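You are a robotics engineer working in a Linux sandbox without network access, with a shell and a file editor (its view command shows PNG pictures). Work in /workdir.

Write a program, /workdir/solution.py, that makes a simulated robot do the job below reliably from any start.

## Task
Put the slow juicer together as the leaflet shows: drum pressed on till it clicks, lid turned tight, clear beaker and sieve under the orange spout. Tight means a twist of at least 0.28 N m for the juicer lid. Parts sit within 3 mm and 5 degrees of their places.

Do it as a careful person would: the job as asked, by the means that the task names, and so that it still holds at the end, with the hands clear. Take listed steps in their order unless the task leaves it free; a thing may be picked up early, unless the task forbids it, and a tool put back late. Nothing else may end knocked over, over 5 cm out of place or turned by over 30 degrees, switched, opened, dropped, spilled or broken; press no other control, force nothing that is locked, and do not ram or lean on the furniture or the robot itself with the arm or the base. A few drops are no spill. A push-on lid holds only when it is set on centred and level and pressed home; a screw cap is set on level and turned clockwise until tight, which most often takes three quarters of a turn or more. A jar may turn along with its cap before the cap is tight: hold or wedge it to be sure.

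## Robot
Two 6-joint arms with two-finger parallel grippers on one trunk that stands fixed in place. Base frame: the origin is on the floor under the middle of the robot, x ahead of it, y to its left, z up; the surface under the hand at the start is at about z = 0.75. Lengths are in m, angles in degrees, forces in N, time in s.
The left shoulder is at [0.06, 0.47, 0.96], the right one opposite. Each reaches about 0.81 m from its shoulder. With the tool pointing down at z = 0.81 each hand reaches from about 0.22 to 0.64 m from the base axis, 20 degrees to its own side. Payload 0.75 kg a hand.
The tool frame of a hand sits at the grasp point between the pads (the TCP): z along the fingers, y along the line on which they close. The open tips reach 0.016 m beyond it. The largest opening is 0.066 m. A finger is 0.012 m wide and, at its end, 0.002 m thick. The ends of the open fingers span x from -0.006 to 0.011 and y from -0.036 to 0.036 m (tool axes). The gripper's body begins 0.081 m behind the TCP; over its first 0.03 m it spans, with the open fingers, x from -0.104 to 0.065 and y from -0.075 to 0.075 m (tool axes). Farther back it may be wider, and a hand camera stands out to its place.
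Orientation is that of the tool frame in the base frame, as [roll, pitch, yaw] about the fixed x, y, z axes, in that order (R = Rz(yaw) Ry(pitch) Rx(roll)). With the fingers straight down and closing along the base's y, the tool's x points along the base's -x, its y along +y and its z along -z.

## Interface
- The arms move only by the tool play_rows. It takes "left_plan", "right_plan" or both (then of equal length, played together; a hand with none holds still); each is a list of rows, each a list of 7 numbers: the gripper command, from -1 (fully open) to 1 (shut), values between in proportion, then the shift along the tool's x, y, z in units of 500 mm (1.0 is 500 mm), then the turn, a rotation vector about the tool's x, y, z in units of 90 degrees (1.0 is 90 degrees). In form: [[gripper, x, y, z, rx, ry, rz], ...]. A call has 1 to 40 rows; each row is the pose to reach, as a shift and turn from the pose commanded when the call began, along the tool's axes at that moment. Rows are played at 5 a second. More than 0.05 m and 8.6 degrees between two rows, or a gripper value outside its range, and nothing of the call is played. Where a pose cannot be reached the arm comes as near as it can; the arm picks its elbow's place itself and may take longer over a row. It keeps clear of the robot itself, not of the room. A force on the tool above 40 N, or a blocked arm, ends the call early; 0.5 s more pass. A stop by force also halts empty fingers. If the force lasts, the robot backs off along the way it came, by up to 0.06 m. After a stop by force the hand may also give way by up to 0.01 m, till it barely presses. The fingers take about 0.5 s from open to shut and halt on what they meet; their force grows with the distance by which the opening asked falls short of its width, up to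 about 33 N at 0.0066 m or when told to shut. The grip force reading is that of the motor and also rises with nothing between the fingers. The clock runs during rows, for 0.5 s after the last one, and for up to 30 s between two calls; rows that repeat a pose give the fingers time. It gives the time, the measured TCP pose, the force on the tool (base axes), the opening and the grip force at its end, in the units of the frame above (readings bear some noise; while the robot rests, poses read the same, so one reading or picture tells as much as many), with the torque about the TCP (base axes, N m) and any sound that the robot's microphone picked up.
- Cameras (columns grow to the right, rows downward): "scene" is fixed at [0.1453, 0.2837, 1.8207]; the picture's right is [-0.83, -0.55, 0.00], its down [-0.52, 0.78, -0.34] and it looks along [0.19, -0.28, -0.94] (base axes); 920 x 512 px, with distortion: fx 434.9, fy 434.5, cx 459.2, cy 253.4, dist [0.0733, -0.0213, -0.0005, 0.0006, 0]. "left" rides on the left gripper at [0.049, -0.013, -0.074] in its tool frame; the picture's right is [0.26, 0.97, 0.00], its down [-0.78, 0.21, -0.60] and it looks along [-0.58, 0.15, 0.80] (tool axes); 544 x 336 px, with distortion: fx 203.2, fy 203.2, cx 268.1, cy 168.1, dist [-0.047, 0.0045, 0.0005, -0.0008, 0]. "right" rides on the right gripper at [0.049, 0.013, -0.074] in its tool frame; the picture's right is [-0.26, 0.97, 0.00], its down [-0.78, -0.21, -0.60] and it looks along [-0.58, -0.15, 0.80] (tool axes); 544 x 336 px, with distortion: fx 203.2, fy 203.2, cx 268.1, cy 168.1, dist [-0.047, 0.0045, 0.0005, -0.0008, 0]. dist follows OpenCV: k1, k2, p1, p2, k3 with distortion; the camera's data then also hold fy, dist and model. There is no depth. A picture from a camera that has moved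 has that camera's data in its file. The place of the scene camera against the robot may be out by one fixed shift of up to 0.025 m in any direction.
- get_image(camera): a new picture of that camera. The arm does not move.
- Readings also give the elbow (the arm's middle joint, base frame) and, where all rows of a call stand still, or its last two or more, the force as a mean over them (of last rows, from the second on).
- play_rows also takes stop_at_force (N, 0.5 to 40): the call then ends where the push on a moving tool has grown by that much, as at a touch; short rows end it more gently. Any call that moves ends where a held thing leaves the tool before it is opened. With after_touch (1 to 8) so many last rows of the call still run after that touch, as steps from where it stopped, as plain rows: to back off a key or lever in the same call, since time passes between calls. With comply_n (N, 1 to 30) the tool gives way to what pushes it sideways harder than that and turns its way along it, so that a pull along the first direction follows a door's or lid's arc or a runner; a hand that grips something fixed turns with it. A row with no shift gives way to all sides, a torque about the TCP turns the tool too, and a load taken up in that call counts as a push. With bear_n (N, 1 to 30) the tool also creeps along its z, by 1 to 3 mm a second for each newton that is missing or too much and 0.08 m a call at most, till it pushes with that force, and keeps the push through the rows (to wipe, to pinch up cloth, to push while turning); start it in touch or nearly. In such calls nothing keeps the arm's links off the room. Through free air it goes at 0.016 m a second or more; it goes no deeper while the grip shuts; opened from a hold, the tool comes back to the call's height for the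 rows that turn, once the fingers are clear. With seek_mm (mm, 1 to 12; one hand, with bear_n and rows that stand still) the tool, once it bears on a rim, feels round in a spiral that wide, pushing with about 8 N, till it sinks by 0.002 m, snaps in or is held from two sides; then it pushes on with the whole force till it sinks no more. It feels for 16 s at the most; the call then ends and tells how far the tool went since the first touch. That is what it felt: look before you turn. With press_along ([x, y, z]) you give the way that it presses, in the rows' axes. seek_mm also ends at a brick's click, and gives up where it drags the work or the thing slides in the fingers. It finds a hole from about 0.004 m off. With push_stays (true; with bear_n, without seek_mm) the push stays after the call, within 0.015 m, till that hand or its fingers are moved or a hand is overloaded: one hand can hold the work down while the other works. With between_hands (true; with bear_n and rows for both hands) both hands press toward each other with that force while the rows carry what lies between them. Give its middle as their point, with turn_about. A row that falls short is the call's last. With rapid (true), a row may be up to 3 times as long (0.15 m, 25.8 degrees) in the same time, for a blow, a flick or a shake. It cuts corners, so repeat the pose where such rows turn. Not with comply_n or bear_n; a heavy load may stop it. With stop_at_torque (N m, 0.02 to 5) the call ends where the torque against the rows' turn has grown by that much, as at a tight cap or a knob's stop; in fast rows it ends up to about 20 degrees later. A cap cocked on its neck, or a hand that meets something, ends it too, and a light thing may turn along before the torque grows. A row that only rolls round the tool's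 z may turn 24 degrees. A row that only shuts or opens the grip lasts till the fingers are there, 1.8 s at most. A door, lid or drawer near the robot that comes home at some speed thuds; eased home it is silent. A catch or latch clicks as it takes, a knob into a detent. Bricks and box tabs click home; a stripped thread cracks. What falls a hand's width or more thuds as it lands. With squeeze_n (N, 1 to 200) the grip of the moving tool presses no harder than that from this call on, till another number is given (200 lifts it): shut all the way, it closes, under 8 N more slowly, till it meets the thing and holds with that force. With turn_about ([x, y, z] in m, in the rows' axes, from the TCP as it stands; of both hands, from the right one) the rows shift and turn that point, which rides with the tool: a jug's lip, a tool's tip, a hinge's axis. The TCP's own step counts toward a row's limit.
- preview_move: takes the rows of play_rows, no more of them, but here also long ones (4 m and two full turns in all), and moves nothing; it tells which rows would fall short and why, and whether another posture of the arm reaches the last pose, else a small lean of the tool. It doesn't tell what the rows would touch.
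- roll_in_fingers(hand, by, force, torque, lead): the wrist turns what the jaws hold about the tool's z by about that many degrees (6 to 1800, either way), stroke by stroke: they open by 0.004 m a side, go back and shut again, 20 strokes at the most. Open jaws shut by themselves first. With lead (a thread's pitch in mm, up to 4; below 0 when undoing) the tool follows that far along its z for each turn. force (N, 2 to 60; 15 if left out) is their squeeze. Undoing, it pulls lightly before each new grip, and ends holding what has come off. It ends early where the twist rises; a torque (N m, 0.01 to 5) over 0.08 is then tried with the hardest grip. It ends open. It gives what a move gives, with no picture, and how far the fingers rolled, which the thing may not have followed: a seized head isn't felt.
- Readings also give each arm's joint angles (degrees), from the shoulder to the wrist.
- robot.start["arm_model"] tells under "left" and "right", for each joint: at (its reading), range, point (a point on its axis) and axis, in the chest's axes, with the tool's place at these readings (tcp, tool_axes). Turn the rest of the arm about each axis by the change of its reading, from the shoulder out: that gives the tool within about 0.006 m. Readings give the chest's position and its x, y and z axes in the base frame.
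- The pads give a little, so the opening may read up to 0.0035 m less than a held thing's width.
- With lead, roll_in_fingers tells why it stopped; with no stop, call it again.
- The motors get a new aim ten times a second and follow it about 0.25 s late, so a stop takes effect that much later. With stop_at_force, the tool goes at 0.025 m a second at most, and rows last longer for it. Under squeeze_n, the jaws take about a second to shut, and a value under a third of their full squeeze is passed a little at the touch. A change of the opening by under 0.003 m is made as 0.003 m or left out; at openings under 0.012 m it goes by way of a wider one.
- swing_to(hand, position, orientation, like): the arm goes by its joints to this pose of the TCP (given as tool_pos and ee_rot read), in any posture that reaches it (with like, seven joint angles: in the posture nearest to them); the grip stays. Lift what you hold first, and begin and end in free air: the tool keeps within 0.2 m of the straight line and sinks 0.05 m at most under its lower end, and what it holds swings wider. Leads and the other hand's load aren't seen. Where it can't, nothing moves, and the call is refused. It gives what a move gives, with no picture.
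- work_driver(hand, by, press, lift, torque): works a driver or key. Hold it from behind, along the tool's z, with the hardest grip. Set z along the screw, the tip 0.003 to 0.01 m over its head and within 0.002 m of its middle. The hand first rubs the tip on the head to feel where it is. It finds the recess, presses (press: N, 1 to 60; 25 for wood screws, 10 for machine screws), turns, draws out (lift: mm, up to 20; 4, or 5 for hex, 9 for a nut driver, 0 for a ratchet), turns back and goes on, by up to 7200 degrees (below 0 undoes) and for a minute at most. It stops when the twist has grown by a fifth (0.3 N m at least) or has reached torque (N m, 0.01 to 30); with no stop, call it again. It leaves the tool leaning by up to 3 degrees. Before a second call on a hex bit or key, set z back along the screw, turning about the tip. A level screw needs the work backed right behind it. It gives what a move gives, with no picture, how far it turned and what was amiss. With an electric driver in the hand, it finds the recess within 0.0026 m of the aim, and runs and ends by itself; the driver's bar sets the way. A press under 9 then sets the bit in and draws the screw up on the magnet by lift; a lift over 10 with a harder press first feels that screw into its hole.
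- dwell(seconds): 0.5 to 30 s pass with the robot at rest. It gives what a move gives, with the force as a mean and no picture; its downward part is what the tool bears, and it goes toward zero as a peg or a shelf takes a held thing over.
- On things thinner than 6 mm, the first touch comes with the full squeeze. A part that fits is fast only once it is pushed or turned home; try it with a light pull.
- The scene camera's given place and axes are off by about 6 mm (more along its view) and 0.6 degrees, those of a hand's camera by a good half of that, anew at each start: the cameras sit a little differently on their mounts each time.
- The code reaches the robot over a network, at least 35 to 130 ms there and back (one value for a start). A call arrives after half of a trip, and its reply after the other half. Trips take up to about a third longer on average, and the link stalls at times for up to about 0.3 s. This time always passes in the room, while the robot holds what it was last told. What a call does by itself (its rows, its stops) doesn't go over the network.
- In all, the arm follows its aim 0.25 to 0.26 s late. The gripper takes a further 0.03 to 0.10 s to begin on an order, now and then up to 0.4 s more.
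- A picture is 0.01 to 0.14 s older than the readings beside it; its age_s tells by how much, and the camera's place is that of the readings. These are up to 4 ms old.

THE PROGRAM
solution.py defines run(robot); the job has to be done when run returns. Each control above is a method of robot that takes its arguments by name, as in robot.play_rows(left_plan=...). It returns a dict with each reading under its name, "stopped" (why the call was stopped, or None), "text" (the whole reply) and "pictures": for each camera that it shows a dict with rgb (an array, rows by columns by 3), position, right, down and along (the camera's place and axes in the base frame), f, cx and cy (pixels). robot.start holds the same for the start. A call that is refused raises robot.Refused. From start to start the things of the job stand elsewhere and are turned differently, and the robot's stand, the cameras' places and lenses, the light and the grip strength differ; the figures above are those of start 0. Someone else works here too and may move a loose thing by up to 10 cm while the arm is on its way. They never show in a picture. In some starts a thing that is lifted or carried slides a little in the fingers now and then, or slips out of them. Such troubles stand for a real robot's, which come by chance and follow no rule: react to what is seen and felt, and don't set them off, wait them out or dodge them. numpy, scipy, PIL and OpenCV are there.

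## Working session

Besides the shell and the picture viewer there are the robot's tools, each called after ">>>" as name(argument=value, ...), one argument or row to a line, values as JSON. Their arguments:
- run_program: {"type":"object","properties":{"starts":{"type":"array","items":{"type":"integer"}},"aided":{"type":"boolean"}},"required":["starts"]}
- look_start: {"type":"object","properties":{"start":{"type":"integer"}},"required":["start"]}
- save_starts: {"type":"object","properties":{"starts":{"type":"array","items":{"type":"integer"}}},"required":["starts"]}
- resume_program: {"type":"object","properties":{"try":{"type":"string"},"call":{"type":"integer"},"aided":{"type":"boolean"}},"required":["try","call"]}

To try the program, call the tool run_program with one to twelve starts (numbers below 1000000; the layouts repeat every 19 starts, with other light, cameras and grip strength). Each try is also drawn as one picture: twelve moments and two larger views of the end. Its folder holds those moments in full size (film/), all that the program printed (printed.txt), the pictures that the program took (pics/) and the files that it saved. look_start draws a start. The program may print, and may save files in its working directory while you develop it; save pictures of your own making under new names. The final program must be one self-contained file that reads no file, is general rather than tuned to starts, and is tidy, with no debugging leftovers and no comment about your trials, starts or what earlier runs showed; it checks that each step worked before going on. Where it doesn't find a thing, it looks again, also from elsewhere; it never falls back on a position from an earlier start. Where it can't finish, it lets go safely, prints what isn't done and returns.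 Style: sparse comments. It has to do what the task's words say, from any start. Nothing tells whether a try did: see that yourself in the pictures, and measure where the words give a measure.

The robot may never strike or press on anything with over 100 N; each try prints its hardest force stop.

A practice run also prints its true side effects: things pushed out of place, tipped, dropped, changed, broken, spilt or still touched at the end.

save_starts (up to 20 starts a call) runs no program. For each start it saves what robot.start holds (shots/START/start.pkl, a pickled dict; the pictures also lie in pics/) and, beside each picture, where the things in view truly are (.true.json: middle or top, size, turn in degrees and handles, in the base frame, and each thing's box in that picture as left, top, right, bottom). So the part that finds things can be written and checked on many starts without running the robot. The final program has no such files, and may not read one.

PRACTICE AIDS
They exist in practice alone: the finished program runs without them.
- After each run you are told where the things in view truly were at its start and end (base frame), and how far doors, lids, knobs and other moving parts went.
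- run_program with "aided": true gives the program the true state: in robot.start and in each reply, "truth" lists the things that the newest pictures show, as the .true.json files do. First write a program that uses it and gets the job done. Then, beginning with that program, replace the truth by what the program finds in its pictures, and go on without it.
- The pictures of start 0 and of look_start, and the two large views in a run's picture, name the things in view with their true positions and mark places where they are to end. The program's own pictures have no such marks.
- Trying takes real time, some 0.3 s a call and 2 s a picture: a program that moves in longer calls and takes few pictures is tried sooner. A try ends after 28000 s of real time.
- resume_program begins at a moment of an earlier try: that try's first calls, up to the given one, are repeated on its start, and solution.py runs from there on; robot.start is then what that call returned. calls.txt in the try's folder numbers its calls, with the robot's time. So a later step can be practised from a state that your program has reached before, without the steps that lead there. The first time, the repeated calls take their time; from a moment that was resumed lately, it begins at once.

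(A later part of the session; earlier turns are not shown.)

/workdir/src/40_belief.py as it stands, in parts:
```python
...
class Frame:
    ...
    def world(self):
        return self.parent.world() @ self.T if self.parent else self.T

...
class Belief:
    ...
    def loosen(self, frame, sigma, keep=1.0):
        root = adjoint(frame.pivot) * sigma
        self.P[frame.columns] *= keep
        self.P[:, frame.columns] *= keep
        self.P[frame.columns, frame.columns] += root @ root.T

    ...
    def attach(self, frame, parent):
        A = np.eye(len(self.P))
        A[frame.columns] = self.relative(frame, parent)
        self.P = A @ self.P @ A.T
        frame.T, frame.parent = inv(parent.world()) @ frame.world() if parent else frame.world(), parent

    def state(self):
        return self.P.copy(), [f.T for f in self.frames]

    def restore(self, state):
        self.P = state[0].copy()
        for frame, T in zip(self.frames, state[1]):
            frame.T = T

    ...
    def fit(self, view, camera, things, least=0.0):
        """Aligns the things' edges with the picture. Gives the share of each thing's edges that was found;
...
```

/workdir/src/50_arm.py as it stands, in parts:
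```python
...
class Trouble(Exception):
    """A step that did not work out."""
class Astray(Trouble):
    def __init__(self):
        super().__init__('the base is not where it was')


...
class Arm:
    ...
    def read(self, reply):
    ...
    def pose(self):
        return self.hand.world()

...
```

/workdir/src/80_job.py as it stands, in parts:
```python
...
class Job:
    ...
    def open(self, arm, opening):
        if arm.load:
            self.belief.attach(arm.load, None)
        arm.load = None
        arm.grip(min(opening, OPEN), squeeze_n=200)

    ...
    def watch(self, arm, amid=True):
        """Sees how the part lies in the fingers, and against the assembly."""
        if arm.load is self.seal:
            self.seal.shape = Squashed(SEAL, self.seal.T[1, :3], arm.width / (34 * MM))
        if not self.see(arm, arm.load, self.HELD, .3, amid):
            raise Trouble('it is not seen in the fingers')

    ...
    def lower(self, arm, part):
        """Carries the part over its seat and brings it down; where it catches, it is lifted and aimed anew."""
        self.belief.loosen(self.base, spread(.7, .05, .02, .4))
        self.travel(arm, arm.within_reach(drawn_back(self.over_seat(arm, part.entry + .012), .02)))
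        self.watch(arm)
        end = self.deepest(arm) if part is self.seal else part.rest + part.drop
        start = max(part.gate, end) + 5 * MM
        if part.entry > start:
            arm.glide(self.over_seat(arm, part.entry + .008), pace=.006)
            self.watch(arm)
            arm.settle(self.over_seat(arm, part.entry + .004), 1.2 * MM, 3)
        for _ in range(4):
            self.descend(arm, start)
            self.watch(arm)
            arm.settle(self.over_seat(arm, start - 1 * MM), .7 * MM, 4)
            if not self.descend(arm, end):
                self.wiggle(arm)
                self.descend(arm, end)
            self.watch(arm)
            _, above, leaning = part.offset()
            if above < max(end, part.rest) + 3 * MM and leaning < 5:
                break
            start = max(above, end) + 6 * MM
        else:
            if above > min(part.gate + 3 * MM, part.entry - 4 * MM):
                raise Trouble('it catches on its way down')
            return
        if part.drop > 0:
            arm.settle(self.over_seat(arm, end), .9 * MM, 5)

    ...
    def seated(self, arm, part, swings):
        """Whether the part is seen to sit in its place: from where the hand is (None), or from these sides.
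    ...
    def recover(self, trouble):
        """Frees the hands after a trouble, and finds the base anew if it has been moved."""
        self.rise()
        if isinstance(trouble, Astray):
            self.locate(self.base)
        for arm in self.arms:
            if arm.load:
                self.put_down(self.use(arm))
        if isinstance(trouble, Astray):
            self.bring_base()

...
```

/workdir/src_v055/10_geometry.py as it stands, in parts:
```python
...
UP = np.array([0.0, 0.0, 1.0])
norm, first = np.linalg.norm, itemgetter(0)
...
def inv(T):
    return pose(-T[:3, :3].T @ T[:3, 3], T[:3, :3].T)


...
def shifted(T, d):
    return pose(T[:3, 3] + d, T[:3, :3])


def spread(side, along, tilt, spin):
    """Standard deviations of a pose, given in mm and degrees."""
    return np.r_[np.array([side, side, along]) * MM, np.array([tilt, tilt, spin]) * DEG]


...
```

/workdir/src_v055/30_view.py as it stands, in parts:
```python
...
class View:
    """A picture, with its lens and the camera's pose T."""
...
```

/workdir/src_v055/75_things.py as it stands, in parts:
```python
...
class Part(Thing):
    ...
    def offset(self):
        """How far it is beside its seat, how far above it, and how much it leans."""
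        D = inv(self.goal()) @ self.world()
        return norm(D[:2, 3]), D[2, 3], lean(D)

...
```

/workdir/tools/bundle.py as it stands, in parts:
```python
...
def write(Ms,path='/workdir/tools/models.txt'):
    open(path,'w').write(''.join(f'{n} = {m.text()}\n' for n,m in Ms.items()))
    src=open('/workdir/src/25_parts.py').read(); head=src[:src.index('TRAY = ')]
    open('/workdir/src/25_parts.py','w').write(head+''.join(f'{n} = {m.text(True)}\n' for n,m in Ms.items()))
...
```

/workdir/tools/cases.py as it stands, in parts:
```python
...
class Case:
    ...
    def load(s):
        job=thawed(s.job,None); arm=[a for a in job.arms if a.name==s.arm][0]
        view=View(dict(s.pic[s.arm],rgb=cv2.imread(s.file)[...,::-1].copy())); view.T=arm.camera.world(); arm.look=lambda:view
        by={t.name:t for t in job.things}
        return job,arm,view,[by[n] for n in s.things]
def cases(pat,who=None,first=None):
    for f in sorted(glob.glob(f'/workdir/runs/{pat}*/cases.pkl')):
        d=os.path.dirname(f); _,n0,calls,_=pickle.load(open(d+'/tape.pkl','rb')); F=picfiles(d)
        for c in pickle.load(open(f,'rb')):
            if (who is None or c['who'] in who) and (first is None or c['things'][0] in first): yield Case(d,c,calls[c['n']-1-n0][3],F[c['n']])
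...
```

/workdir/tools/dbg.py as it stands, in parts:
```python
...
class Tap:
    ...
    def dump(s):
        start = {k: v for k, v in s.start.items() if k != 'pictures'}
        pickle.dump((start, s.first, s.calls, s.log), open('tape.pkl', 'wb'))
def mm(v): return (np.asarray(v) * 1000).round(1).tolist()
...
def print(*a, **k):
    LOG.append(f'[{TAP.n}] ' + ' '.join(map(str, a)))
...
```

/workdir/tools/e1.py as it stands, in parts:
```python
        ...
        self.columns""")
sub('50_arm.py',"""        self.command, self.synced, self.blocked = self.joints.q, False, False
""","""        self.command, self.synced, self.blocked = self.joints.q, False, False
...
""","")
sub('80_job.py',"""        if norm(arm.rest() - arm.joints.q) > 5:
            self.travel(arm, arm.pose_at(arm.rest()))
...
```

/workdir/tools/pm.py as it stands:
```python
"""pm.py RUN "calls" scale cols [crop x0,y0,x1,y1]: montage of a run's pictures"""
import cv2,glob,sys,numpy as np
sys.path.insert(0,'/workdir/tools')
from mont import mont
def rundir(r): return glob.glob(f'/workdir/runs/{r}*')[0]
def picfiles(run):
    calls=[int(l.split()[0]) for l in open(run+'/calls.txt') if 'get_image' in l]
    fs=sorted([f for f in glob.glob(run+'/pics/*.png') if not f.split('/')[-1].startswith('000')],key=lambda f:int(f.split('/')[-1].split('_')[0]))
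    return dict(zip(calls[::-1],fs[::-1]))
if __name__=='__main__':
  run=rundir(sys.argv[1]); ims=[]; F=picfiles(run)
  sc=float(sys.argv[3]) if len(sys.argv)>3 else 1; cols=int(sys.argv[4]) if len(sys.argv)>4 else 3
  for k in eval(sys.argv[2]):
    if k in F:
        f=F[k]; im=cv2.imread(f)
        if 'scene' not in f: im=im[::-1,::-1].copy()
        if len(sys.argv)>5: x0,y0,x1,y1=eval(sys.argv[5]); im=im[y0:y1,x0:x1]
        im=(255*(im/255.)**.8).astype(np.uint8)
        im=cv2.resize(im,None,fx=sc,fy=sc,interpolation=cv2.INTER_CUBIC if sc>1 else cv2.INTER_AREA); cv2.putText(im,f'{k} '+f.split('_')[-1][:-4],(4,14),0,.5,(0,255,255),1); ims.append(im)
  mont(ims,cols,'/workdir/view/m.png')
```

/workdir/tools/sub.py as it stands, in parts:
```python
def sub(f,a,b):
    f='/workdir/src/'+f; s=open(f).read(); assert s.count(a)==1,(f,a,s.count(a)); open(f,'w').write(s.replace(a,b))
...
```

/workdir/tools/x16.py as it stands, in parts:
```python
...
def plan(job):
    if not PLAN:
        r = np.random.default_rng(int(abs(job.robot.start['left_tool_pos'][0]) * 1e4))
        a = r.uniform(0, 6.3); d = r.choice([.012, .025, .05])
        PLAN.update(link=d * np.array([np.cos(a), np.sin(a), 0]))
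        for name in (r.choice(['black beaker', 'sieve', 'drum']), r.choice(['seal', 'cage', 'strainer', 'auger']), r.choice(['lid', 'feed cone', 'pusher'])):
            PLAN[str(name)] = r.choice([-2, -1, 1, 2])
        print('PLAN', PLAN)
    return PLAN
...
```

```bash
cd /workdir; grep -v "survey\|play " runs/058_start102/log.txt | awk -F'[][]' '$2>=853' | cut -c1-170 | grep -v "fit right\|fit left\|fit base" | awk -F'[][]' '!(/move/ && $2<1040)' | head -90
```

```text
[860]    fit pusher 0.74 d2.4; sieve 0.04 d1.1; strain 0.18 d1.1; lid 0.07 d1.0; feed c 0.22 d1.0
[860]    fit pusher 0.75 d2.7; sieve 0.03 d0.9; strain 0.13 d0.8; lid 0.06 d0.7; feed c 0.19 d0.7
[860]    fit pusher 0.75 d2.7; sieve 0.04 d1.1; strain 0.12 d1.0; lid 0.06 d1.0; feed c 0.21 d1.0
[860]     watch pusher belief [3.9, -3.1, 39.0] 1.2 true [-6.3, 10.3, 39.0] 1 yaw -11.0
[860]   lowered pusher belief [3.9, -3.1, 39.0] 1.2 true [-6.3, 10.3, 39.0] 1 yaw -11.0
[864]    fit pusher 0.26 d0.4; sieve 0.07 d0.7; drum 0.06 d0.5; cage 0.00 d0.5; strain 0.05 d0.5; lid 0.15 d0.5; feed c 0.19 d0.4
[864]    fit pusher 0.49 d3.8; sieve 0.07 d0.6; drum 0.06 d0.5; cage 0.00 d0.5; strain 0.05 d0.5; lid 0.22 d0.5; feed c 0.20 d0.4
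[864]    fit pusher 0.47 d3.2; sieve 0.11 d1.2; drum 0.04 d0.9; cage 0.00 d0.9; strain 0.03 d0.9; lid 0.23 d0.9; feed c 0.23 d0.8
[864] Pusher: the base is not where it was.
[866]   LOCATED base [392.7, -94.9, 749.9] -8.8 ([0.384, -0.083, 0.813], [0.75, 0.876], -97.0, 0)
[866] == [866] found  cpu 312
[870]   base at [ 0.394 -0.094  0.75 ] -8.7 ([0.384, -0.083, 0.813], [0.75, 0.876], -97.0, 0)
[873] Base: the base is not where it was; looking again.
[879]   LOCATED left tray [442.7, 226.4, 750.0] -2.7 ([0.432, 0.235, 0.756], [0.75, 0.762], -94.0, 0)
[882]   LOCATED right tray [440.6, -402.8, 750.0] -0.2 ([0.436, -0.406, 0.756], [0.75, 0.762], -91.0, 0)
[884]   LOCATED base [380.7, -82.9, 750.1] -7.6 ([0.384, -0.083, 0.813], [0.75, 0.876], -97.0, 0)
[898] STARTED OVER; missing [] [('pushe', 14.5)]
[902]   base at [ 0.381 -0.083  0.75 ] -7.0 ([0.384, -0.083, 0.813], [0.75, 0.876], -97.0, 0)
[907]   base at [ 0.38  -0.083  0.75 ] -6.6 ([0.384, -0.083, 0.813], [0.75, 0.876], -97.0, 0)
[912]   base at [ 0.379 -0.083  0.75 ] -6.7 ([0.384, -0.083, 0.813], [0.75, 0.876], -97.0, 0)
[912]   recovered
[914]    fit pusher 0.30 d1.4; base 0.71 d0.8; clear  0.43 d0.8; black  0.26 d0.8; sieve 0.62 d0.7; drum 0.39 d0.6; seal 0.07 d0.6; cage 0.39 d0.6; strain 0.26 d0.6; auge
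[914]    fit pusher 0.49 d4.9; base 0.72 d0.8; clear  0.43 d0.8; black  0.24 d0.8; sieve 0.60 d0.7; drum 0.39 d0.6; seal 0.07 d0.6; cage 0.39 d0.6; strain 0.26 d0.7; auge
[914]    fit pusher 0.49 d14.5; base 0.71 d0.9; clear  0.43 d0.9; black  0.24 d0.9; sieve 0.60 d0.8; drum 0.39 d0.7; seal 0.07 d0.7; cage 0.39 d0.7; strain 0.26 d0.7; aug
[916]    fit pusher 0.28 d2.3; base 0.69 d1.3; drum 0.36 d1.0; seal 0.06 d1.0; cage 0.35 d1.0; strain 0.26 d1.0; auger 0.25 d1.0; lid 0.67 d1.0; feed c 0.56 d0.9
[916]    fit pusher 0.38 d6.1; base 0.69 d1.3; drum 0.37 d1.1; seal 0.06 d1.1; cage 0.34 d1.1; strain 0.26 d1.1; auger 0.25 d1.1; lid 0.66 d1.0; feed c 0.55 d1.0
[916]    fit pusher 0.42 d12.0; base 0.69 d1.3; drum 0.37 d1.0; seal 0.06 d1.0; cage 0.34 d1.0; strain 0.26 d1.0; auger 0.25 d1.0; lid 0.67 d0.9; feed c 0.53 d0.9
[916]   NOT SEATED pusher unknown
[961]   SOUGHT pusher [373.9, -206.2, 777.8] 83 true ([0.39, -0.095, 1.004], [0.959, 1.049], -118.0, 31)
[961]   choose pusher left [inf, 53.0, 0.0, 0.0, 0.0]
[961]   choose pusher right [0.4, -38.0, 0.0, 0.0, 0.0]
[965]    fit pusher 0.38 d2.2
[965]    fit pusher 0.43 d10.7
[965]    fit pusher 0.45 d10.3
[965] Pusher: it is not where it was.
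[966]   recovered
[1011] Pusher: it was not found.
[1012]   recovered
[1040]      move r 8 by [55.2, 181.5, 59.2] miss [2.2, 2.0, 2.6] F [-0.5, -0.6, -0.3] w 66.0 
[1042]      move r 6 by [-60.2, -51.4, -54.1] miss [0.6, -1.4, -0.6] F [2.2, 2.2, -0.6] w 66.0 
[1044]      move r 12 by [33.4, 27.9, -5.5] miss [-2.5, 0.2, 0.3] F [-2.0, -0.5, 0.1] w 66.0 
[1046]      move r 7 by [-26.6, 161.0, 57.7] miss [-0.7, -2.6, 0.1] F [-5.2, -4.7, -3.6] w 66.0 
[1048]      move r 6 by [-52.4, -69.5, -50.9] miss [2.0, 0.1, 1.7] F [2.2, 1.8, 0.8] w 66.0 
[1050]      move r 12 by [52.0, 45.4, -8.6] miss [1.1, -1.1, -0.9] F [0.7, 0.8, -1.1] w 66.0 
[1052]      move r 16 by [-96.5, -273.1, 163.5] miss [1.9, -0.5, 1.4] F [1.7, -0.8, 3.2] w 66.0 
[1053]      move l 17 by [71.8, -441.5, -106.8] miss [1.7, 0.8, 3.1] F [-4.1, 6.4, -3.3] w 65.5 
[1055]      move l 4 by [-25.3, 50.2, -48.5] miss [3.0, -0.1, -0.5] F [3.4, -2.8, 0.0] w 65.5 
[1057]      move l 11 by [56.4, -55.8, -9.3] miss [-0.9, 1.3, -0.3] F [-1.1, 1.2, -1.3] w 65.5 
[1058]   SOUGHT pusher [377.6, 37.1, 777.7] 83 true ([0.39, -0.095, 1.004], [0.959, 1.049], -118.0, 31)
[1058]   choose pusher left [5.3, 23.0, 0.0, 0.0, 0.0]
[1058]   choose pusher right [inf, 53.0, 0.0, 0.0, 0.0]
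[1058] Pusher: the left arm cannot reach.
[1059]      move l 9 by [1.3, 8.6, 58.9] miss [-0.6, 0.9, -0.1] F [-1.2, 2.5, -1.6] w 65.5 
[1059]   recovered
[1059]   choose pusher left [5.3, 23.0, 0.0, 0.0, 0.0]
[1059]   choose pusher right [inf, 53.0, 0.0, 0.0, 0.0]
[1059] Pusher: the left arm cannot reach.
[1060]      move l 9 by [1.2, 8.6, 58.8] miss [-0.6, -0.2, -0.5] F [-3.6, 4.6, -3.6] w 65.5 
[1060]   recovered
[1060]   choose pusher left [5.3, 23.0, 0.0, 0.0, 0.0]
[1060]   choose pusher right [inf, 53.0, 0.0, 0.0, 0.0]
[1060] Pusher: the left arm cannot reach.
[1060] Stopped: the pusher could not be fitted. Not fitted: pusher.
[1060]   recovered
[1061]      move l 18 by [-106.5, 425.4, 46.5] miss [0.9, 0.5, 3.3] F [0.8, 1.1, 1.8] w 65.5 
```

```bash
cd /workdir/tools; cat > ws.py <<'E'
"""assembly shares in watch(): as recorded, and with the base's belief shifted; tight against loose fit"""
from cases import *
import collections
R=[]; rng=np.random.default_rng(1)
for pat in sys.argv[1:]:
  last=None
  for c in cases(pat,who=('watch',)):
    if len(c.things)<2: last=None; continue
    if last==c.things[0]: continue
    last=c.things[0]
    job,arm,view,things=c.load(); st=job.belief.state(); row=[]
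    for shift in (0,.008,.015,.025):
        a=rng.uniform(0,6.3); out=[]
        for loose in (0,1):
            job.belief.restore(st); job.base.T=shifted(job.base.T,shift*np.array([np.cos(a),np.sin(a),0]))
            job.belief.loosen(things[0],Job.HELD[1])
            if loose: job.belief.loosen(job.base,spread(10,.05,.02,2))
            sh=job.belief.fit(view,arm.camera,things); rel=inv(things[0].world())@job.base.world()
            if shift==0 and not loose: ref=rel
            out.append((sh[0],max(sh[1:]),sum(sh[1:]),sh[things.index(things[0].host)],1000*norm((rel-ref)[:3,3])))
        row.append(out)
    R.append((c.tag,c.things[0],np.array(row)))
pickle.dump(R,open('/tmp/ws.pkl','wb'))
E
time python3 ws.py 054; cat > ws2.py <<'E'
import pickle,numpy as np,collections
np.set_printoptions(precision=2,suppress=True,linewidth=200)
R=pickle.load(open('/tmp/ws.pkl','rb')); B=collections.defaultdict(list)
for t,n,r in R: B[n].append(r)
for n,r in B.items():
    r=np.array(r); print(n,len(r))
    for k,s in enumerate((0,8,15,25)):
        f=lambda v:'%.2f..%.2f'%(v.min(),v.max())
        print('  shift',s,'tight max',f(r[:,k,0,1]),'host',f(r[:,k,0,3]),'err %.0f'%np.median(r[:,k,0,4]),'| loose gain',f(r[:,k,1,2]/np.maximum(r[:,k,0,2],.01)),'err max %.1f'%r[:,k,1,4].max())
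E
python3 ws2.py
```

```text
clear beaker 12
  shift 0 tight max 0.56..0.71 host 0.56..0.71 err 0 | loose gain 1.00..1.01 err max 0.8
  shift 8 tight max 0.34..0.48 host 0.34..0.48 err 6 | loose gain 1.22..1.73 err max 0.9
  shift 15 tight max 0.30..0.47 host 0.30..0.47 err 13 | loose gain 1.24..2.02 err max 6.5
  shift 25 tight max 0.21..0.41 host 0.21..0.41 err 25 | loose gain 1.01..2.39 err max 35.4
black beaker 12
  shift 0 tight max 0.77..0.85 host 0.77..0.85 err 0 | loose gain 1.00..1.01 err max 0.1
  shift 8 tight max 0.48..0.82 host 0.48..0.82 err 4 | loose gain 0.99..1.75 err max 0.1
  shift 15 tight max 0.23..0.57 host 0.23..0.57 err 15 | loose gain 1.00..3.38 err max 14.1
  shift 25 tight max 0.18..0.45 host 0.18..0.45 err 25 | loose gain 1.02..4.06 err max 31.9
sieve 12
  shift 0 tight max 0.59..0.75 host 0.45..0.63 err 0 | loose gain 0.99..1.01 err max 0.8
  shift 8 tight max 0.37..0.72 host 0.20..0.63 err 6 | loose gain 1.00..1.89 err max 0.4
  shift 15 tight max 0.24..0.45 host 0.11..0.25 err 14 | loose gain 1.59..3.47 err max 0.8
  shift 25 tight max 0.18..0.40 host 0.08..0.20 err 24 | loose gain 1.21..5.36 err max 23.1
drum 12
  shift 0 tight max 0.50..0.91 host 0.45..0.84 err 0 | loose gain 0.99..1.02 err max 1.3
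  shift 8 tight max 0.40..0.79 host 0.30..0.73 err 3 | loose gain 0.99..1.75 err max 1.9
  shift 15 tight max 0.32..0.48 host 0.25..0.47 err 14 | loose gain 0.90..2.31 err max 12.0
  shift 25 tight max 0.25..0.44 host 0.20..0.33 err 24 | loose gain 1.00..4.52 err max 41.4
seal 12
  shift 0 tight max 0.68..0.89 host 0.55..0.70 err 0 | loose gain 1.00..1.01 err max 0.4
  shift 8 tight max 0.38..0.75 host 0.32..0.60 err 4 | loose gain 1.00..2.00 err max 0.5
  shift 15 tight max 0.28..0.44 host 0.17..0.29 err 14 | loose gain 1.69..3.72 err max 1.0
  shift 25 tight max 0.20..0.48 host 0.13..0.29 err 25 | loose gain 1.16..3.84 err max 15.3
cage 12
  shift 0 tight max 0.62..0.86 host 0.48..0.66 err 0 | loose gain 1.00..1.01 err max 0.2
  shift 8 tight max 0.40..0.81 host 0.31..0.59 err 6 | loose gain 0.99..1.65 err max 0.2
  shift 15 tight max 0.29..0.52 host 0.19..0.40 err 14 | loose gain 1.04..2.67 err max 12.6
  shift 25 tight max 0.32..0.57 host 0.17..0.32 err 26 | loose gain 1.10..2.54 err max 34.4
strainer 12
  shift 0 tight max 0.76..0.87 host 0.53..0.74 err 0 | loose gain 0.99..1.01 err max 0.1
  shift 8 tight max 0.46..0.82 host 0.15..0.65 err 5 | loose gain 1.01..2.01 err max 0.1
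  shift 15 tight max 0.37..0.54 host 0.18..0.41 err 14 | loose gain 1.60..2.64 err max 4.0
  shift 25 tight max 0.37..0.64 host 0.07..0.40 err 25 | loose gain 0.95..2.38 err max 24.4
auger 11
  shift 0 tight max 0.73..0.89 host 0.45..0.76 err 0 | loose gain 1.00..1.01 err max 0.5
  shift 8 tight max 0.51..0.87 host 0.37..0.78 err 6 | loose gain 0.99..1.99 err max 0.5
  shift 15 tight max 0.40..0.56 host 0.26..0.49 err 14 | loose gain 1.40..2.11 err max 4.0
  shift 25 tight max 0.34..0.49 host 0.17..0.42 err 24 | loose gain 0.91..2.37 err max 40.2
lid 12
  shift 0 tight max 0.30..0.61 host 0.19..0.57 err 0 | loose gain 0.91..1.01 err max 4.1
  shift 8 tight max 0.16..0.52 host 0.06..0.40 err 4 | loose gain 1.05..2.58 err max 18.3
  shift 15 tight max 0.13..0.38 host 0.02..0.26 err 15 | loose gain 1.02..4.00 err max 18.3
  shift 25 tight max 0.13..0.36 host 0.00..0.28 err 24 | loose gain 0.94..4.81 err max 46.4
feed cone 11
  shift 0 tight max 0.54..0.71 host 0.52..0.70 err 0 | loose gain 1.00..1.28 err max 3.7
  shift 8 tight max 0.35..0.65 host 0.28..0.50 err 7 | loose gain 1.00..1.71 err max 3.8
  shift 15 tight max 0.31..0.57 host 0.17..0.33 err 14 | loose gain 1.11..4.12 err max 3.8
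  shift 25 tight max 0.20..0.59 host 0.14..0.36 err 24 | loose gain 1.04..7.02 err max 28.0
pusher 11
  shift 0 tight max 0.68..0.80 host 0.60..0.80 err 0 | loose gain 0.97..1.03 err max 1.1
  shift 8 tight max 0.37..0.64 host 0.25..0.53 err 6 | loose gain 0.92..2.50 err max 1.0
  shift 15 tight max 0.26..0.67 host 0.19..0.40 err 14 | loose gain 1.25..4.10 err max 27.1
  shift 25 tight max 0.19..0.38 host 0.19..0.38 err 24 | loose gain 1.01..2.16 err max 30.2
real	7m50.302s
user	15m22.422s
sys	0m1.458s
```

```bash
cd /workdir/tools; cat > mv.py <<'E'
import pickle,glob,numpy as np,os,re
for f in sorted(glob.glob('/workdir/runs/*/log.txt')):
    d=os.path.dirname(f); L=open(f).read().split('\n')
    if any('CORRUPT' in l or 'DROP' in l for l in L): continue
    hits=[l for l in L if 'not where it was' in l]
    if not hits or not os.path.exists(d+'/tape.pkl'): continue
    try: start,n0,calls,log=pickle.load(open(d+'/tape.pkl','rb'))
    except Exception as e: continue
    n=int(hits[0][1:].split(']')[0]); last={}; out=[]
    for k,c in enumerate(calls):
        for t in c[2].get('truth') or []:
            p=np.array(t['centre'][:2])
            if t['name'] in last and np.linalg.norm(p-last[t['name']][0])>.008 and n-25<k+n0<n+12: out.append('%s %.0fmm yaw %d calls %d-%d t=%.0f'%(t['name'],1000*np.linalg.norm(p-last[t['name']][0]),t['yaw']-last[t['name']][2],last[t['name']][1],k+n0,c[2].get('time_s',0)))
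            last[t['name']]=(p,k+n0,t['yaw'])
    print(d[-12:],hits[0][:50],'|',out[-3:])
E
python3 mv.py; cd ..; for s in 055_start108 055_start110 055_start115 055_start117 056_start120 056_start122 056_start124 056_start129; do echo $s $(head -3 runs/$s/printed.txt | cut -c1-70); done
```

```text
055_start108 Base: the base is not where it was; looking again. The lid is tight: 1.30 N m after 96 degrees. The juicer is put together.
055_start110 Black beaker: it is not where it was. The lid is tight: 1.16 N m after 96 degrees. The juicer is put together.
055_start115 Base: the base is not where it was; looking again. The lid is tight: 0.66 N m after 114 degrees. The juicer is put together.
055_start117 Clear beaker: it is not where it was. The lid is tight: 0.75 N m after 96 degrees. The juicer is put together.
056_start120 Base: the base is not where it was; looking again. The lid is tight: 1.34 N m after 96 degrees. The juicer is put together.
056_start122 Clear beaker: it is not where it was. The lid is tight: 0.92 N m after 96 degrees. The juicer is put together.
056_start124 Base: the base is not where it was; looking again. Black beaker: it slid in the fingers and has been set back. The lid is tight: 0.78 N m after 96 degrees.
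056_start129 Base: the base is not where it was; looking again. The lid is tight: 0.86 N m after 96 degrees. The juicer is put together.Traceback (most recent call last):
  File "/workdir/tools/mv.py", line 14, in <module>
    last[t['name']]=(p,k+n0,t['yaw'])
                            ~^^^^^^^
KeyError: 'yaw'
```

```bash
cd /workdir/tools; sed -i "s/t\['yaw'\]/t.get('yaw',0)/g" mv.py; python3 mv.py | cut -c1-300
```

```text
/018_start26 [108] Sieve: it is not where it was; trying again. | ['paper straw 56mm yaw -229 calls 111-112 t=0', 'paper straw 56mm yaw 229 calls 112-112 t=0', 'paper straw 56mm yaw -229 calls 112-113 t=211']
/019_start33 [62] Clear beaker: it is not where it was; trying  | ['paper straw 56mm yaw 229 calls 72-72 t=143', 'paper straw 56mm yaw -229 calls 72-73 t=0', 'paper straw 56mm yaw 229 calls 73-73 t=0']
/019_start35 [63] Clear beaker: it is not where it was; trying  | ['paper straw 56mm yaw 229 calls 73-73 t=135', 'paper straw 56mm yaw -229 calls 73-74 t=0', 'paper straw 56mm yaw 229 calls 74-74 t=0']
/019_start36 [65] Clear beaker: it is not where it was; trying  | ['paper straw 56mm yaw -229 calls 70-70 t=134', 'paper straw 56mm yaw 229 calls 70-71 t=0', 'paper straw 56mm yaw -229 calls 71-71 t=0']
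/020_start34 [250] Strainer: it is not where it was. | ['cocoa biscuit 52mm yaw 4 calls 260-260 t=0', 'cocoa biscuit 52mm yaw -4 calls 260-261 t=488', 'cocoa biscuit 52mm yaw 4 calls 261-261 t=488']
/020_start35 [182] Seal: it is not where it was. | ['paper straw 9mm yaw -11 calls 177-177 t=326', 'paper straw 59mm yaw -218 calls 177-177 t=326', 'orange seal 100mm yaw 3 calls 179-180 t=332']
/022_start39 [63] Clear beaker: it is not where it was. | ['paper straw 56mm yaw -229 calls 66-66 t=127', 'paper straw 56mm yaw 229 calls 66-67 t=0', 'paper straw 56mm yaw -229 calls 67-67 t=0']
/032_start48 [25] Base: the base is not where it was; looking a | ['paper straw 9mm yaw -11 calls 32-32 t=0', 'paper straw 59mm yaw -218 calls 32-32 t=0', 'blue ice cream ball 21mm yaw -120 calls 24-34 t=126']
/032_start50 [88] Black beaker: it is not where it was. | ['clear juice beaker 318mm yaw -23 calls 69-70 t=134']
/032_start51 [55] Base: the base is not where it was; looking a | ['slow juicer base 24mm yaw 1 calls 43-44 t=79', 'slow juicer base 9mm yaw 0 calls 45-46 t=80', 'slow juicer base 57mm yaw 3 calls 52-53 t=93']
/032_start52 [59] Base: the base is not where it was; looking a | ['paper straw 59mm yaw -218 calls 59-60 t=0', 'paper straw 56mm yaw 229 calls 60-60 t=0', 'paper straw 9mm yaw -11 calls 60-60 t=0']
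/037_start61 [146] Drum: it is not where it was. | ['froth sieve 226mm yaw 10 calls 124-125 t=238', 'froth sieve 9mm yaw 0 calls 126-127 t=241', 'juicing drum 63mm yaw 5 calls 143-144 t=264']
/037_start62 [101] Black beaker: it is not where it was. | ['cocoa biscuit 52mm yaw 4 calls 111-111 t=0', 'cocoa biscuit 52mm yaw -4 calls 111-112 t=215', 'cocoa biscuit 52mm yaw 4 calls 112-112 t=215']
/037_start66 [18] Base: the base is not where it was; looking a | ['blue ice cream ball 21mm yaw -120 calls 16-17 t=0', 'blue ice cream ball 21mm yaw 120 calls 17-17 t=0', 'blue ice cream ball 21mm yaw -120 calls 17-20 t=60']
/041_start75 [51] Base: the base is not where it was; looking a | ['paper straw 9mm yaw -11 calls 51-51 t=109', 'paper straw 59mm yaw -218 calls 51-54 t=120', 'paper straw 56mm yaw 229 calls 54-54 t=120']
/041_start77 [61] Base: the base is not where it was; looking a | ['slow juicer base 26mm yaw 0 calls 49-50 t=95', 'slow juicer base 16mm yaw 0 calls 51-52 t=96', 'slow juicer base 47mm yaw -1 calls 58-59 t=111']
/041_start78 [61] Base: the base is not where it was; looking a | ['slow juicer base 20mm yaw 0 calls 49-50 t=98', 'slow juicer base 79mm yaw 3 calls 58-59 t=112', 'paper straw 9mm yaw 11 calls 23-61 t=118']
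/043_start73 [296] Strainer: it is not where it was. | ['paper straw 9mm yaw 11 calls 302-303 t=587', 'paper straw 9mm yaw -11 calls 303-303 t=587', 'paper straw 59mm yaw -218 calls 303-303 t=587']
/046_start81 [188] Seal: it is not where it was. | ['orange seal 83mm yaw -13 calls 185-186 t=331']
/046_start82 [418] Pusher: it is not where it was. | ['cocoa biscuit 52mm yaw -4 calls 422-423 t=0', 'cocoa biscuit 52mm yaw 4 calls 423-423 t=0', 'cocoa biscuit 52mm yaw -4 calls 423-424 t=766']
/046_start89 [199] Seal: it is not where it was. | ['orange seal 82mm yaw -3 calls 196-197 t=360', 'paper straw 13mm yaw 34 calls 205-205 t=375', 'paper straw 13mm yaw -34 calls 205-206 t=0']
/050_start94 [89] Base: the base is not where it was; looking a | ['paper straw 59mm yaw -218 calls 89-92 t=190', 'paper straw 56mm yaw 229 calls 92-92 t=190', 'paper straw 9mm yaw -11 calls 92-92 t=190']
/051_start94 [50] Base: the base is not where it was; looking a | ['paper straw 56mm yaw 229 calls 50-50 t=110', 'paper straw 56mm yaw -229 calls 50-53 t=124', 'paper straw 56mm yaw 229 calls 53-53 t=124']
/052_start94 [50] Base: the base is not where it was; looking a | ['paper straw 56mm yaw 229 calls 50-50 t=111', 'paper straw 56mm yaw -229 calls 50-53 t=126', 'paper straw 56mm yaw 229 calls 53-53 t=126']
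/053_start94 [62] Base: the base is not where it was; looking a | ['paper straw 56mm yaw 229 calls 62-62 t=140', 'paper straw 56mm yaw -229 calls 62-65 t=154', 'paper straw 56mm yaw 229 calls 65-65 t=154']
054_start103 [196] Seal: it is not where it was. | ['orange seal 53mm yaw 2 calls 193-194 t=407']
054_start105 [25] Base: the base is not where it was; looking a | ['blue ice cream ball 21mm yaw -120 calls 23-24 t=0', 'blue ice cream ball 21mm yaw 120 calls 24-24 t=0', 'blue ice cream ball 21mm yaw -120 calls 24-27 t=91']
/054_start98 [375] Lid: the base is not where it was. | ['paper straw 56mm yaw -229 calls 380-380 t=0', 'paper straw 59mm yaw 218 calls 380-380 t=0', 'juicer lid 306mm yaw 8 calls 380-381 t=791']
```

```bash
cd /workdir/tools; cat > ws3.py <<'E'
"""per-thing found/count in pre-entry watch() and seated() fits, with the base's belief shifted"""
import os; os.environ['OMP_NUM_THREADS']='1'; os.environ['OPENBLAS_NUM_THREADS']='1'
from cases import *
R=[]; rng=np.random.default_rng(1); N=[]
_tr=View.trace
def tr(s,*a):
    r=_tr(s,*a); N.append(len(r[0])); return r
View.trace=tr
for pat in sys.argv[2:]:
  for c in cases(pat,who=('watch','seated')):
    if len(c.things)<2: continue
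    job,arm,view,things=c.load(); st=job.belief.state(); row=[]; p=things[0]
    if c.who=='watch' and p.offset()[1]<p.entry: continue
    for shift in (0,.015,.05):
        a=rng.uniform(0,6.3)
        job.belief.restore(st); job.base.T=shifted(job.base.T,shift*np.array([np.cos(a),np.sin(a),0]))
        if c.who=='seated': job.belief.attach(p,p.host); p.T=pose(p.seat+p.rest*UP)
        job.belief.loosen(p,Job.HELD[0]); N.clear()
        sh=job.belief.fit(view,arm.camera,things); row.append((sh,N[-len(things):]))
    R.append((c.tag,c.n,c.who,c.things,row))
pickle.dump(R,open(sys.argv[1],'wb'))
E
(python3 ws3.py /tmp/a.pkl 054_start9 054_start100 054_start101 & python3 ws3.py /tmp/b.pkl 054_start102 054_start103 054_start104 054_start105 054_start106 054_start107; wait)
cat > ws4.py <<'E'
import pickle,numpy as np,collections
R=pickle.load(open('/tmp/a.pkl','rb'))+pickle.load(open('/tmp/b.pkl','rb')); B=collections.defaultdict(list)
for t,n,who,things,row in R:
    B[things[0],who].append([(max(s[1:]),np.dot(s[1:],np.maximum(c[1:],20)*(np.array(c[1:])>0))/sum(c[1:]),sum(c[1:])) for s,c in row])
f=lambda v:'%.2f/%.2f/%.2f'%(v.min(),np.median(v),v.max())
for n,r in B.items():
    r=np.array(r); print('%-22s %2d n%4d'%(' '.join(n),len(r),r[:,0,2].min()),'max:',' '.join(f(r[:,k,0]) for k in range(3)),'| pooled:',' '.join(f(r[:,k,1]) for k in range(3)))
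E
python3 ws4.py
```

```text
clear beaker watch     24 n 370 max: 0.55/0.62/0.70 0.26/0.33/0.42 0.18/0.26/0.39 | pooled: 0.55/0.62/0.70 0.26/0.33/0.42 0.18/0.26/0.39
clear beaker seated    12 n 366 max: 0.58/0.64/0.70 0.23/0.31/0.45 0.17/0.25/0.36 | pooled: 0.58/0.64/0.70 0.23/0.31/0.45 0.17/0.25/0.36
black beaker watch     24 n 225 max: 0.73/0.80/0.85 0.25/0.35/0.53 0.14/0.23/0.43 | pooled: 0.73/0.80/0.85 0.25/0.35/0.53 0.14/0.22/0.43
black beaker seated    12 n 271 max: 0.74/0.81/0.84 0.22/0.25/0.43 0.11/0.24/0.27 | pooled: 0.74/0.81/0.84 0.22/0.24/0.43 0.11/0.21/0.27
sieve watch            24 n 523 max: 0.58/0.68/0.75 0.21/0.34/0.45 0.17/0.25/0.90 | pooled: 0.51/0.62/0.68 0.18/0.27/0.40 0.13/0.19/0.25
sieve seated           12 n 504 max: 0.63/0.71/0.78 0.24/0.31/0.61 0.13/0.30/0.59 | pooled: 0.57/0.64/0.70 0.20/0.26/0.33 0.13/0.21/0.28
drum watch             24 n 269 max: 0.49/0.73/0.91 0.27/0.34/0.46 0.20/0.29/0.41 | pooled: 0.43/0.59/0.83 0.22/0.29/0.37 0.18/0.23/0.33
drum seated            12 n 308 max: 0.68/0.79/0.88 0.33/0.37/0.48 0.22/0.33/0.37 | pooled: 0.63/0.70/0.82 0.26/0.31/0.36 0.17/0.24/0.32
seal watch             24 n 492 max: 0.65/0.72/0.89 0.25/0.32/0.50 0.18/0.28/0.54 | pooled: 0.57/0.64/0.75 0.21/0.27/0.36 0.13/0.21/0.32
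seal seated            12 n 735 max: 0.69/0.74/0.84 0.31/0.38/0.45 0.17/0.26/0.51 | pooled: 0.60/0.67/0.74 0.21/0.27/0.31 0.15/0.19/0.26
cage watch             24 n 433 max: 0.60/0.78/0.85 0.28/0.39/0.53 0.26/0.37/0.52 | pooled: 0.55/0.64/0.78 0.23/0.34/0.45 0.16/0.26/0.33
cage seated            12 n 520 max: 0.72/0.78/0.89 0.36/0.40/0.52 0.30/0.39/0.49 | pooled: 0.62/0.69/0.80 0.26/0.32/0.42 0.18/0.30/0.36
strainer watch         24 n 211 max: 0.76/0.83/0.88 0.35/0.45/0.61 0.21/0.41/0.57 | pooled: 0.62/0.69/0.79 0.22/0.36/0.49 0.11/0.24/0.40
strainer seated        12 n 547 max: 0.73/0.82/0.86 0.33/0.39/0.49 0.19/0.33/0.45 | pooled: 0.61/0.67/0.74 0.24/0.30/0.38 0.16/0.23/0.31
auger watch            22 n 215 max: 0.74/0.79/0.90 0.35/0.44/0.53 0.15/0.38/0.62 | pooled: 0.59/0.67/0.77 0.26/0.34/0.41 0.17/0.25/0.36
auger seated           11 n 852 max: 0.74/0.78/0.89 0.30/0.41/0.50 0.21/0.26/0.45 | pooled: 0.64/0.69/0.76 0.24/0.33/0.38 0.18/0.22/0.29
lid watch              24 n 231 max: 0.30/0.47/0.61 0.09/0.22/0.45 0.00/0.17/0.28 | pooled: 0.18/0.31/0.39 0.08/0.14/0.21 nan/nan/nan
lid seated             11 n 480 max: 0.46/0.54/0.64 0.25/0.31/0.39 0.14/0.22/0.35 | pooled: 0.26/0.34/0.38 0.19/0.24/0.29 0.08/0.14/0.19
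feed cone watch        22 n 142 max: 0.53/0.60/0.71 0.22/0.34/0.51 0.06/0.28/0.48 | pooled: 0.42/0.50/0.57 0.20/0.25/0.36 0.11/0.17/0.25
feed cone seated       11 n 287 max: 0.56/0.61/0.71 0.29/0.33/0.40 0.17/0.22/0.32 | pooled: 0.37/0.46/0.51 0.20/0.23/0.29 0.11/0.14/0.18
pusher watch           22 n  59 max: 0.68/0.77/0.82 0.16/0.36/0.43 0.07/0.31/0.57 | pooled: 0.58/0.72/0.80 0.16/0.28/0.40 0.07/0.19/0.57
pusher seated          11 n 313 max: 0.62/0.73/0.80 0.30/0.35/0.50 0.12/0.35/0.41 | pooled: 0.47/0.54/0.64 0.20/0.25/0.30 0.13/0.19/0.28/workdir/tools/ws4.py:4: RuntimeWarning: invalid value encountered in scalar divide
  B[things[0],who].append([(max(s[1:]),np.dot(s[1:],np.maximum(c[1:],20)*(np.array(c[1:])>0))/sum(c[1:]),sum(c[1:])) for s,c in row])
```

```bash
cd /workdir/tools; cat > e2.py <<'E'
from sub import *
sub('50_arm.py','''    def __init__(self):
        super().__init__('the base is not where it was')
''','''    """A trouble after which the base has to be found anew."""

    def __init__(self, sign='the base is not where it was'):
        super().__init__(sign)
''')
sub('80_job.py',"raise Trouble('it catches on its way down')","raise Astray('it catches on its way down')")
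sub('80_job.py',"finds the base anew if it has been moved.","finds the base anew if it may have been moved.")
E
PYTHONPATH=. python3 e2.py; cd ..; python3 - <<'E'
s=open('/workdir/tools/x16.py').read()
s=s.replace("PLAN.update(link=","PLAN.update(made=1, link=").replace("r.choice([-2, -1, 1, 2])","int(r.choice([-2, -1, 1, 2]))")
open('/workdir/tools/x16.py','w').write(s)
E
python3 tools/build.py dbg x16
```

```text
1806 lines
```

>>> run_program(
  starts=[102,113,109],
  aided=true,
)

```text
start 102: the program ran to its end; ended at 1676 s after 735 calls; force stops 0; side effects: none; picture: runs/059_start102/film.png
truly, at the start (base frame, m): slow juicer base middle [0.547, -0.097, 0.813], turned -90.0 degrees; green wiper cage middle [0.479, 0.129, 0.781], turned -94.0 degrees; clear juice beaker middle [0.381, 0.342, 0.786], turned -94.0 degrees; froth sieve middle [0.374, 0.248, 0.769], turned -94.0 degrees; orange seal middle [0.369, 0.167, 0.759], turned -94.0 degrees; cone strainer middle [0.492, -0.423, 0.786], turned -91.0 degrees; black pulp beaker middle [0.49, -0.517, 0.786], turned -91.0 degrees; brown auger middle [0.376, -0.305, 0.788], turned -91.0 degrees; cream feed cone middle [0.38, -0.397, 0.771], turned -91.0 degrees; black pusher middle [0.379, -0.491, 0.79], turned -91.0 degrees; juicing drum middle [0.489, 0.286, 0.779], turned -94.0 degrees; juicer lid middle [0.488, -0.313, 0.796], turned -91.0 degrees; left juicer tray middle [0.432, 0.235, 0.756], turned -94.0 degrees; right juicer tray middle [0.436, -0.406, 0.756], turned -91.0 degrees; mug middle [0.62, 0.295, 0.797], turned 110.0 degrees; juicer leaflet middle [0.755, -0.095, 0.883], turned -90.0 degrees
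truly, at the end (base frame, m): slow juicer base middle [0.39, -0.088, 0.813], turned -97.0 degrees; green wiper cage middle [0.39, -0.088, 0.883], turned -144.0 degrees; clear juice beaker middle [0.401, 0.005, 0.794], turned -105.0 degrees; froth sieve middle [0.401, 0.005, 0.819], turned -143.0 degrees; cone strainer middle [0.39, -0.089, 0.888], turned -53.0 degrees; black pulp beaker middle [0.378, -0.181, 0.794], turned -41.0 degrees; brown auger middle [0.39, -0.088, 0.9], turned -81.0 degrees; cream feed cone middle [0.39, -0.088, 0.979], turned -28.0 degrees; black pusher middle [0.39, -0.088, 0.975], turned -63.0 degrees; juicing drum middle [0.39, -0.087, 0.875], turned -98.0 degrees; juicer lid middle [0.39, -0.088, 0.932], turned 175.0 degrees; right juicer tray middle [0.436, -0.406, 0.756], turned -91.0 degrees; window handle middle [0.296, -0.849, 1.287], turned to 0.0 degrees (shut 0.0, open 90.0)
truly, parts that move: window handle turns from 0 (shut) to 90 (open) degrees: 0 at the start, 0 to 0 on the way, 0 at the end
[71] PLAN {'made': 1, 'link': array([-0.038,  0.032,  0.   ]), 'sieve': 1, 'cage': -2, 'pusher': -2}
[71] CORRUPTED link
[74] Base: the base is not where it was; looking again.
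[99] STARTED OVER; missing [] [('clear', 8.0), ('black', 1.1), ('sieve', 8.3), ('drum', 6.1), ('seal', 9.1), ('cage', 9.0), ('strai', 1.7), ('auger', 0.3), ('lid', 2.1), ('feed ', 1.2), ('pushe', 2.7)
[184] CORRUPTED left 1
[186] Sieve: the base is not where it was.
[204] Base: the base is not where it was; looking again.
[229] STARTED OVER; missing [] [('sieve', 11.1), ('drum', 9.0), ('seal', 9.7), ('cage', 11.8), ('strai', 1.7), ('auger', 2.8), ('lid', 0.7), ('feed ', 0.7), ('pushe', 2.8)]
[365] CORRUPTED left -2
[369] Cage: the base is not where it was.
[387] Base: the base is not where it was; looking again.
[412] STARTED OVER; missing [] [('cage', 13.8), ('strai', 1.5), ('auger', 1.6), ('lid', 3.5), ('feed ', 3.5), ('pushe', 4.5)]
[605] The lid is tight: 0.95 N m after 96 degrees.
[646] CORRUPTED right -2
[648] Pusher: the base is not where it was.
[659] Base: the base is not where it was; looking again.
[684] STARTED OVER; missing [] [('pushe', 3.9)]
[733] The juicer is put together.

start 113: the program ran to its end; ended at 1499 s after 685 calls; force stops 0; side effects: none; picture: runs/059_start113/film.png
truly, at the start (base frame, m): slow juicer base middle [0.5, 0.055, 0.813], turned -90.0 degrees; green wiper cage middle [0.427, 0.282, 0.781], turned -91.0 degrees; clear juice beaker middle [0.319, 0.49, 0.786], turned -91.0 degrees; froth sieve middle [0.317, 0.396, 0.769], turned -91.0 degrees; orange seal middle [0.316, 0.314, 0.759], turned -91.0 degrees; cone strainer middle [0.442, -0.282, 0.786], turned -91.0 degrees; black pulp beaker middle [0.441, -0.376, 0.786], turned -91.0 degrees; brown auger middle [0.326, -0.165, 0.788], turned -91.0 degrees; cream feed cone middle [0.331, -0.257, 0.771], turned -91.0 degrees; black pusher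 middle [0.329, -0.351, 0.79], turned -91.0 degrees; juicing drum middle [0.43, 0.439, 0.779], turned -91.0 degrees; juicer lid middle [0.438, -0.172, 0.796], turned -91.0 degrees; right juicer tray middle [0.386, -0.266, 0.756], turned -91.0 degrees; left juicer tray middle [0.375, 0.385, 0.756], turned -91.0 degrees; bar spoon middle [0.525, -0.31, 0.754], turned 88.0 degrees; blue ice cream ball middle [0.613, -0.22, 0.779], turned -10.0 degrees
truly, at the end (base frame, m): slow juicer base middle [0.347, 0.06, 0.813], turned -89.0 degrees; green wiper cage middle [0.348, 0.06, 0.883], turned -111.0 degrees; clear juice beaker middle [0.345, 0.154, 0.794], turned -121.0 degrees; froth sieve middle [0.346, 0.153, 0.819], turned -81.0 degrees; cone strainer middle [0.348, 0.059, 0.888], turned -41.0 degrees; black pulp beaker middle [0.348, -0.034, 0.794], turned -51.0 degrees; brown auger middle [0.347, 0.06, 0.9], turned -60.0 degrees; cream feed cone middle [0.347, 0.06, 0.979], turned -42.0 degrees; black pusher middle [0.348, 0.061, 0.975], turned -31.0 degrees; juicing drum middle [0.347, 0.061, 0.875], turned -89.0 degrees; juicer lid middle [0.347, 0.06, 0.932], turned -178.0 degrees; left juicer tray middle [0.376, 0.385, 0.756], turned -91.0 degrees; paper straw middle [0.573, 0.631, 0.858], turned -84.0 degrees; paper straw middle [0.545, 0.68, 0.858], turned 145.0 degrees; right juicer tray middle [0.386, -0.266, 0.756], turned -91.0 degrees; paper straw middle [0.552, 0.686, 0.858], turned 134.0 degrees
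[72] PLAN {'made': 1, 'link': array([0.009, 0.007, 0.   ]), 'drum': -1, 'seal': 1, 'lid': 2}
[72] CORRUPTED link
[172] CORRUPTED left -1
[174] Drum: the base is not where it was.
[289] Seal: it is not where it was.
[306] CORRUPTED left 1
[310] Seal: the base is not where it was.
[487] CORRUPTED right 2
[489] Lid: the base is not where it was.
[511] Base: the base is not where it was; looking again.
[536] STARTED OVER; missing [] [('lid', 6.6), ('feed ', 4.4), ('pushe', 5.7)]
[618] The lid is tight: 1.34 N m after 96 degrees.
[683] The juicer is put together.

start 109: the program ran to its end; ended at 1556 s after 699 calls; force stops 0; side effects: none; picture: runs/059_start109/film.png
truly, at the start (base frame, m): slow juicer base middle [0.5, 0.055, 0.813], turned -90.0 degrees; green wiper cage middle [0.44, 0.293, 0.781], turned -88.0 degrees; clear juice beaker middle [0.322, 0.495, 0.786], turned -88.0 degrees; froth sieve middle [0.325, 0.401, 0.769], turned -88.0 degrees; orange seal middle [0.328, 0.319, 0.759], turned -88.0 degrees; cone strainer middle [0.438, -0.272, 0.786], turned -87.0 degrees; black pulp beaker middle [0.443, -0.366, 0.786], turned -87.0 degrees; brown auger middle [0.315, -0.162, 0.788], turned -87.0 degrees; cream feed cone middle [0.325, -0.254, 0.771], turned -87.0 degrees; black pusher middle [0.33, -0.348, 0.79], turned -87.0 degrees; juicing drum middle [0.436, 0.449, 0.779], turned -88.0 degrees; juicer lid middle [0.427, -0.163, 0.796], turned -87.0 degrees; right juicer tray middle [0.382, -0.259, 0.756], turned -87.0 degrees; bar spoon middle [0.525, -0.31, 0.754], turned 88.0 degrees; blue ice cream ball middle [0.613, -0.22, 0.779], turned -10.0 degrees; green ice cream ball middle [0.631, -0.188, 0.779],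 turned -50.0 degrees
truly, at the end (base frame, m): slow juicer base middle [0.35, 0.067, 0.813], turned -88.0 degrees; green wiper cage middle [0.351, 0.067, 0.883], turned -99.0 degrees; clear juice beaker middle [0.346, 0.161, 0.794], turned 171.0 degrees; froth sieve middle [0.346, 0.16, 0.819], turned -104.0 degrees; cone strainer middle [0.349, 0.066, 0.888], turned -38.0 degrees; black pulp beaker middle [0.352, -0.027, 0.794], turned -37.0 degrees; brown auger middle [0.349, 0.067, 0.9], turned -97.0 degrees; cream feed cone middle [0.35, 0.067, 0.979], turned -43.0 degrees; black pusher middle [0.349, 0.066, 0.975], turned 15.0 degrees; juicing drum middle [0.35, 0.068, 0.875], turned -88.0 degrees; juicer lid middle [0.35, 0.067, 0.932], turned -137.0 degrees; window handle middle [0.246, -0.699, 1.287], turned to 0.0 degrees (shut 0.0, open 90.0); left juicer tray middle [0.383, 0.393, 0.756], turned -88.0 degrees; paper straw middle [0.573, 0.631, 0.858], turned -84.0 degrees; paper straw middle [0.545, 0.68, 0.858], turned 145.0 degrees; right juicer tray middle [0.382, -0.259, 0.756], turned -87.0 degrees
truly, parts that move: window handle turns from 0 (shut) to 90 (open) degrees: 0 at the start, 0 to 0 on the way, 0 at the end
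[74] PLAN {'made': 1, 'link': array([-0.012, -0.003,  0.   ]), 'sieve': -2, 'cage': 2, 'pusher': 1}
[74] CORRUPTED link
[153] CORRUPTED left -2
[155] Sieve: the base is not where it was.
[167] Base: the base is not where it was; looking again.
[192] STARTED OVER; missing [] [('sieve', 3.1), ('drum', 3.7), ('seal', 2.9), ('cage', 0.9), ('strai', 5.7), ('auger', 5.0), ('lid', 6.4), ('feed ', 5.8), ('pushe', 3.7)]
[311] CORRUPTED left 2
[313] Cage: the base is not where it was.
[325] Base: the base is not where it was; looking again.
[350] STARTED OVER; missing [] [('cage', 3.7), ('strai', 5.6), ('auger', 7.1), ('lid', 7.6), ('feed ', 5.6), ('pushe', 3.6)]
[369] Cage: it is not where it was.
[552] The lid is tight: 0.96 N m after 96 degrees.
[596] CORRUPTED right 1
[598] Pusher: the base is not where it was.
[619] Base: the base is not where it was; looking again.
[644] STARTED OVER; missing [] [('pushe', 5.0)]
[697] The juicer is put together.
```

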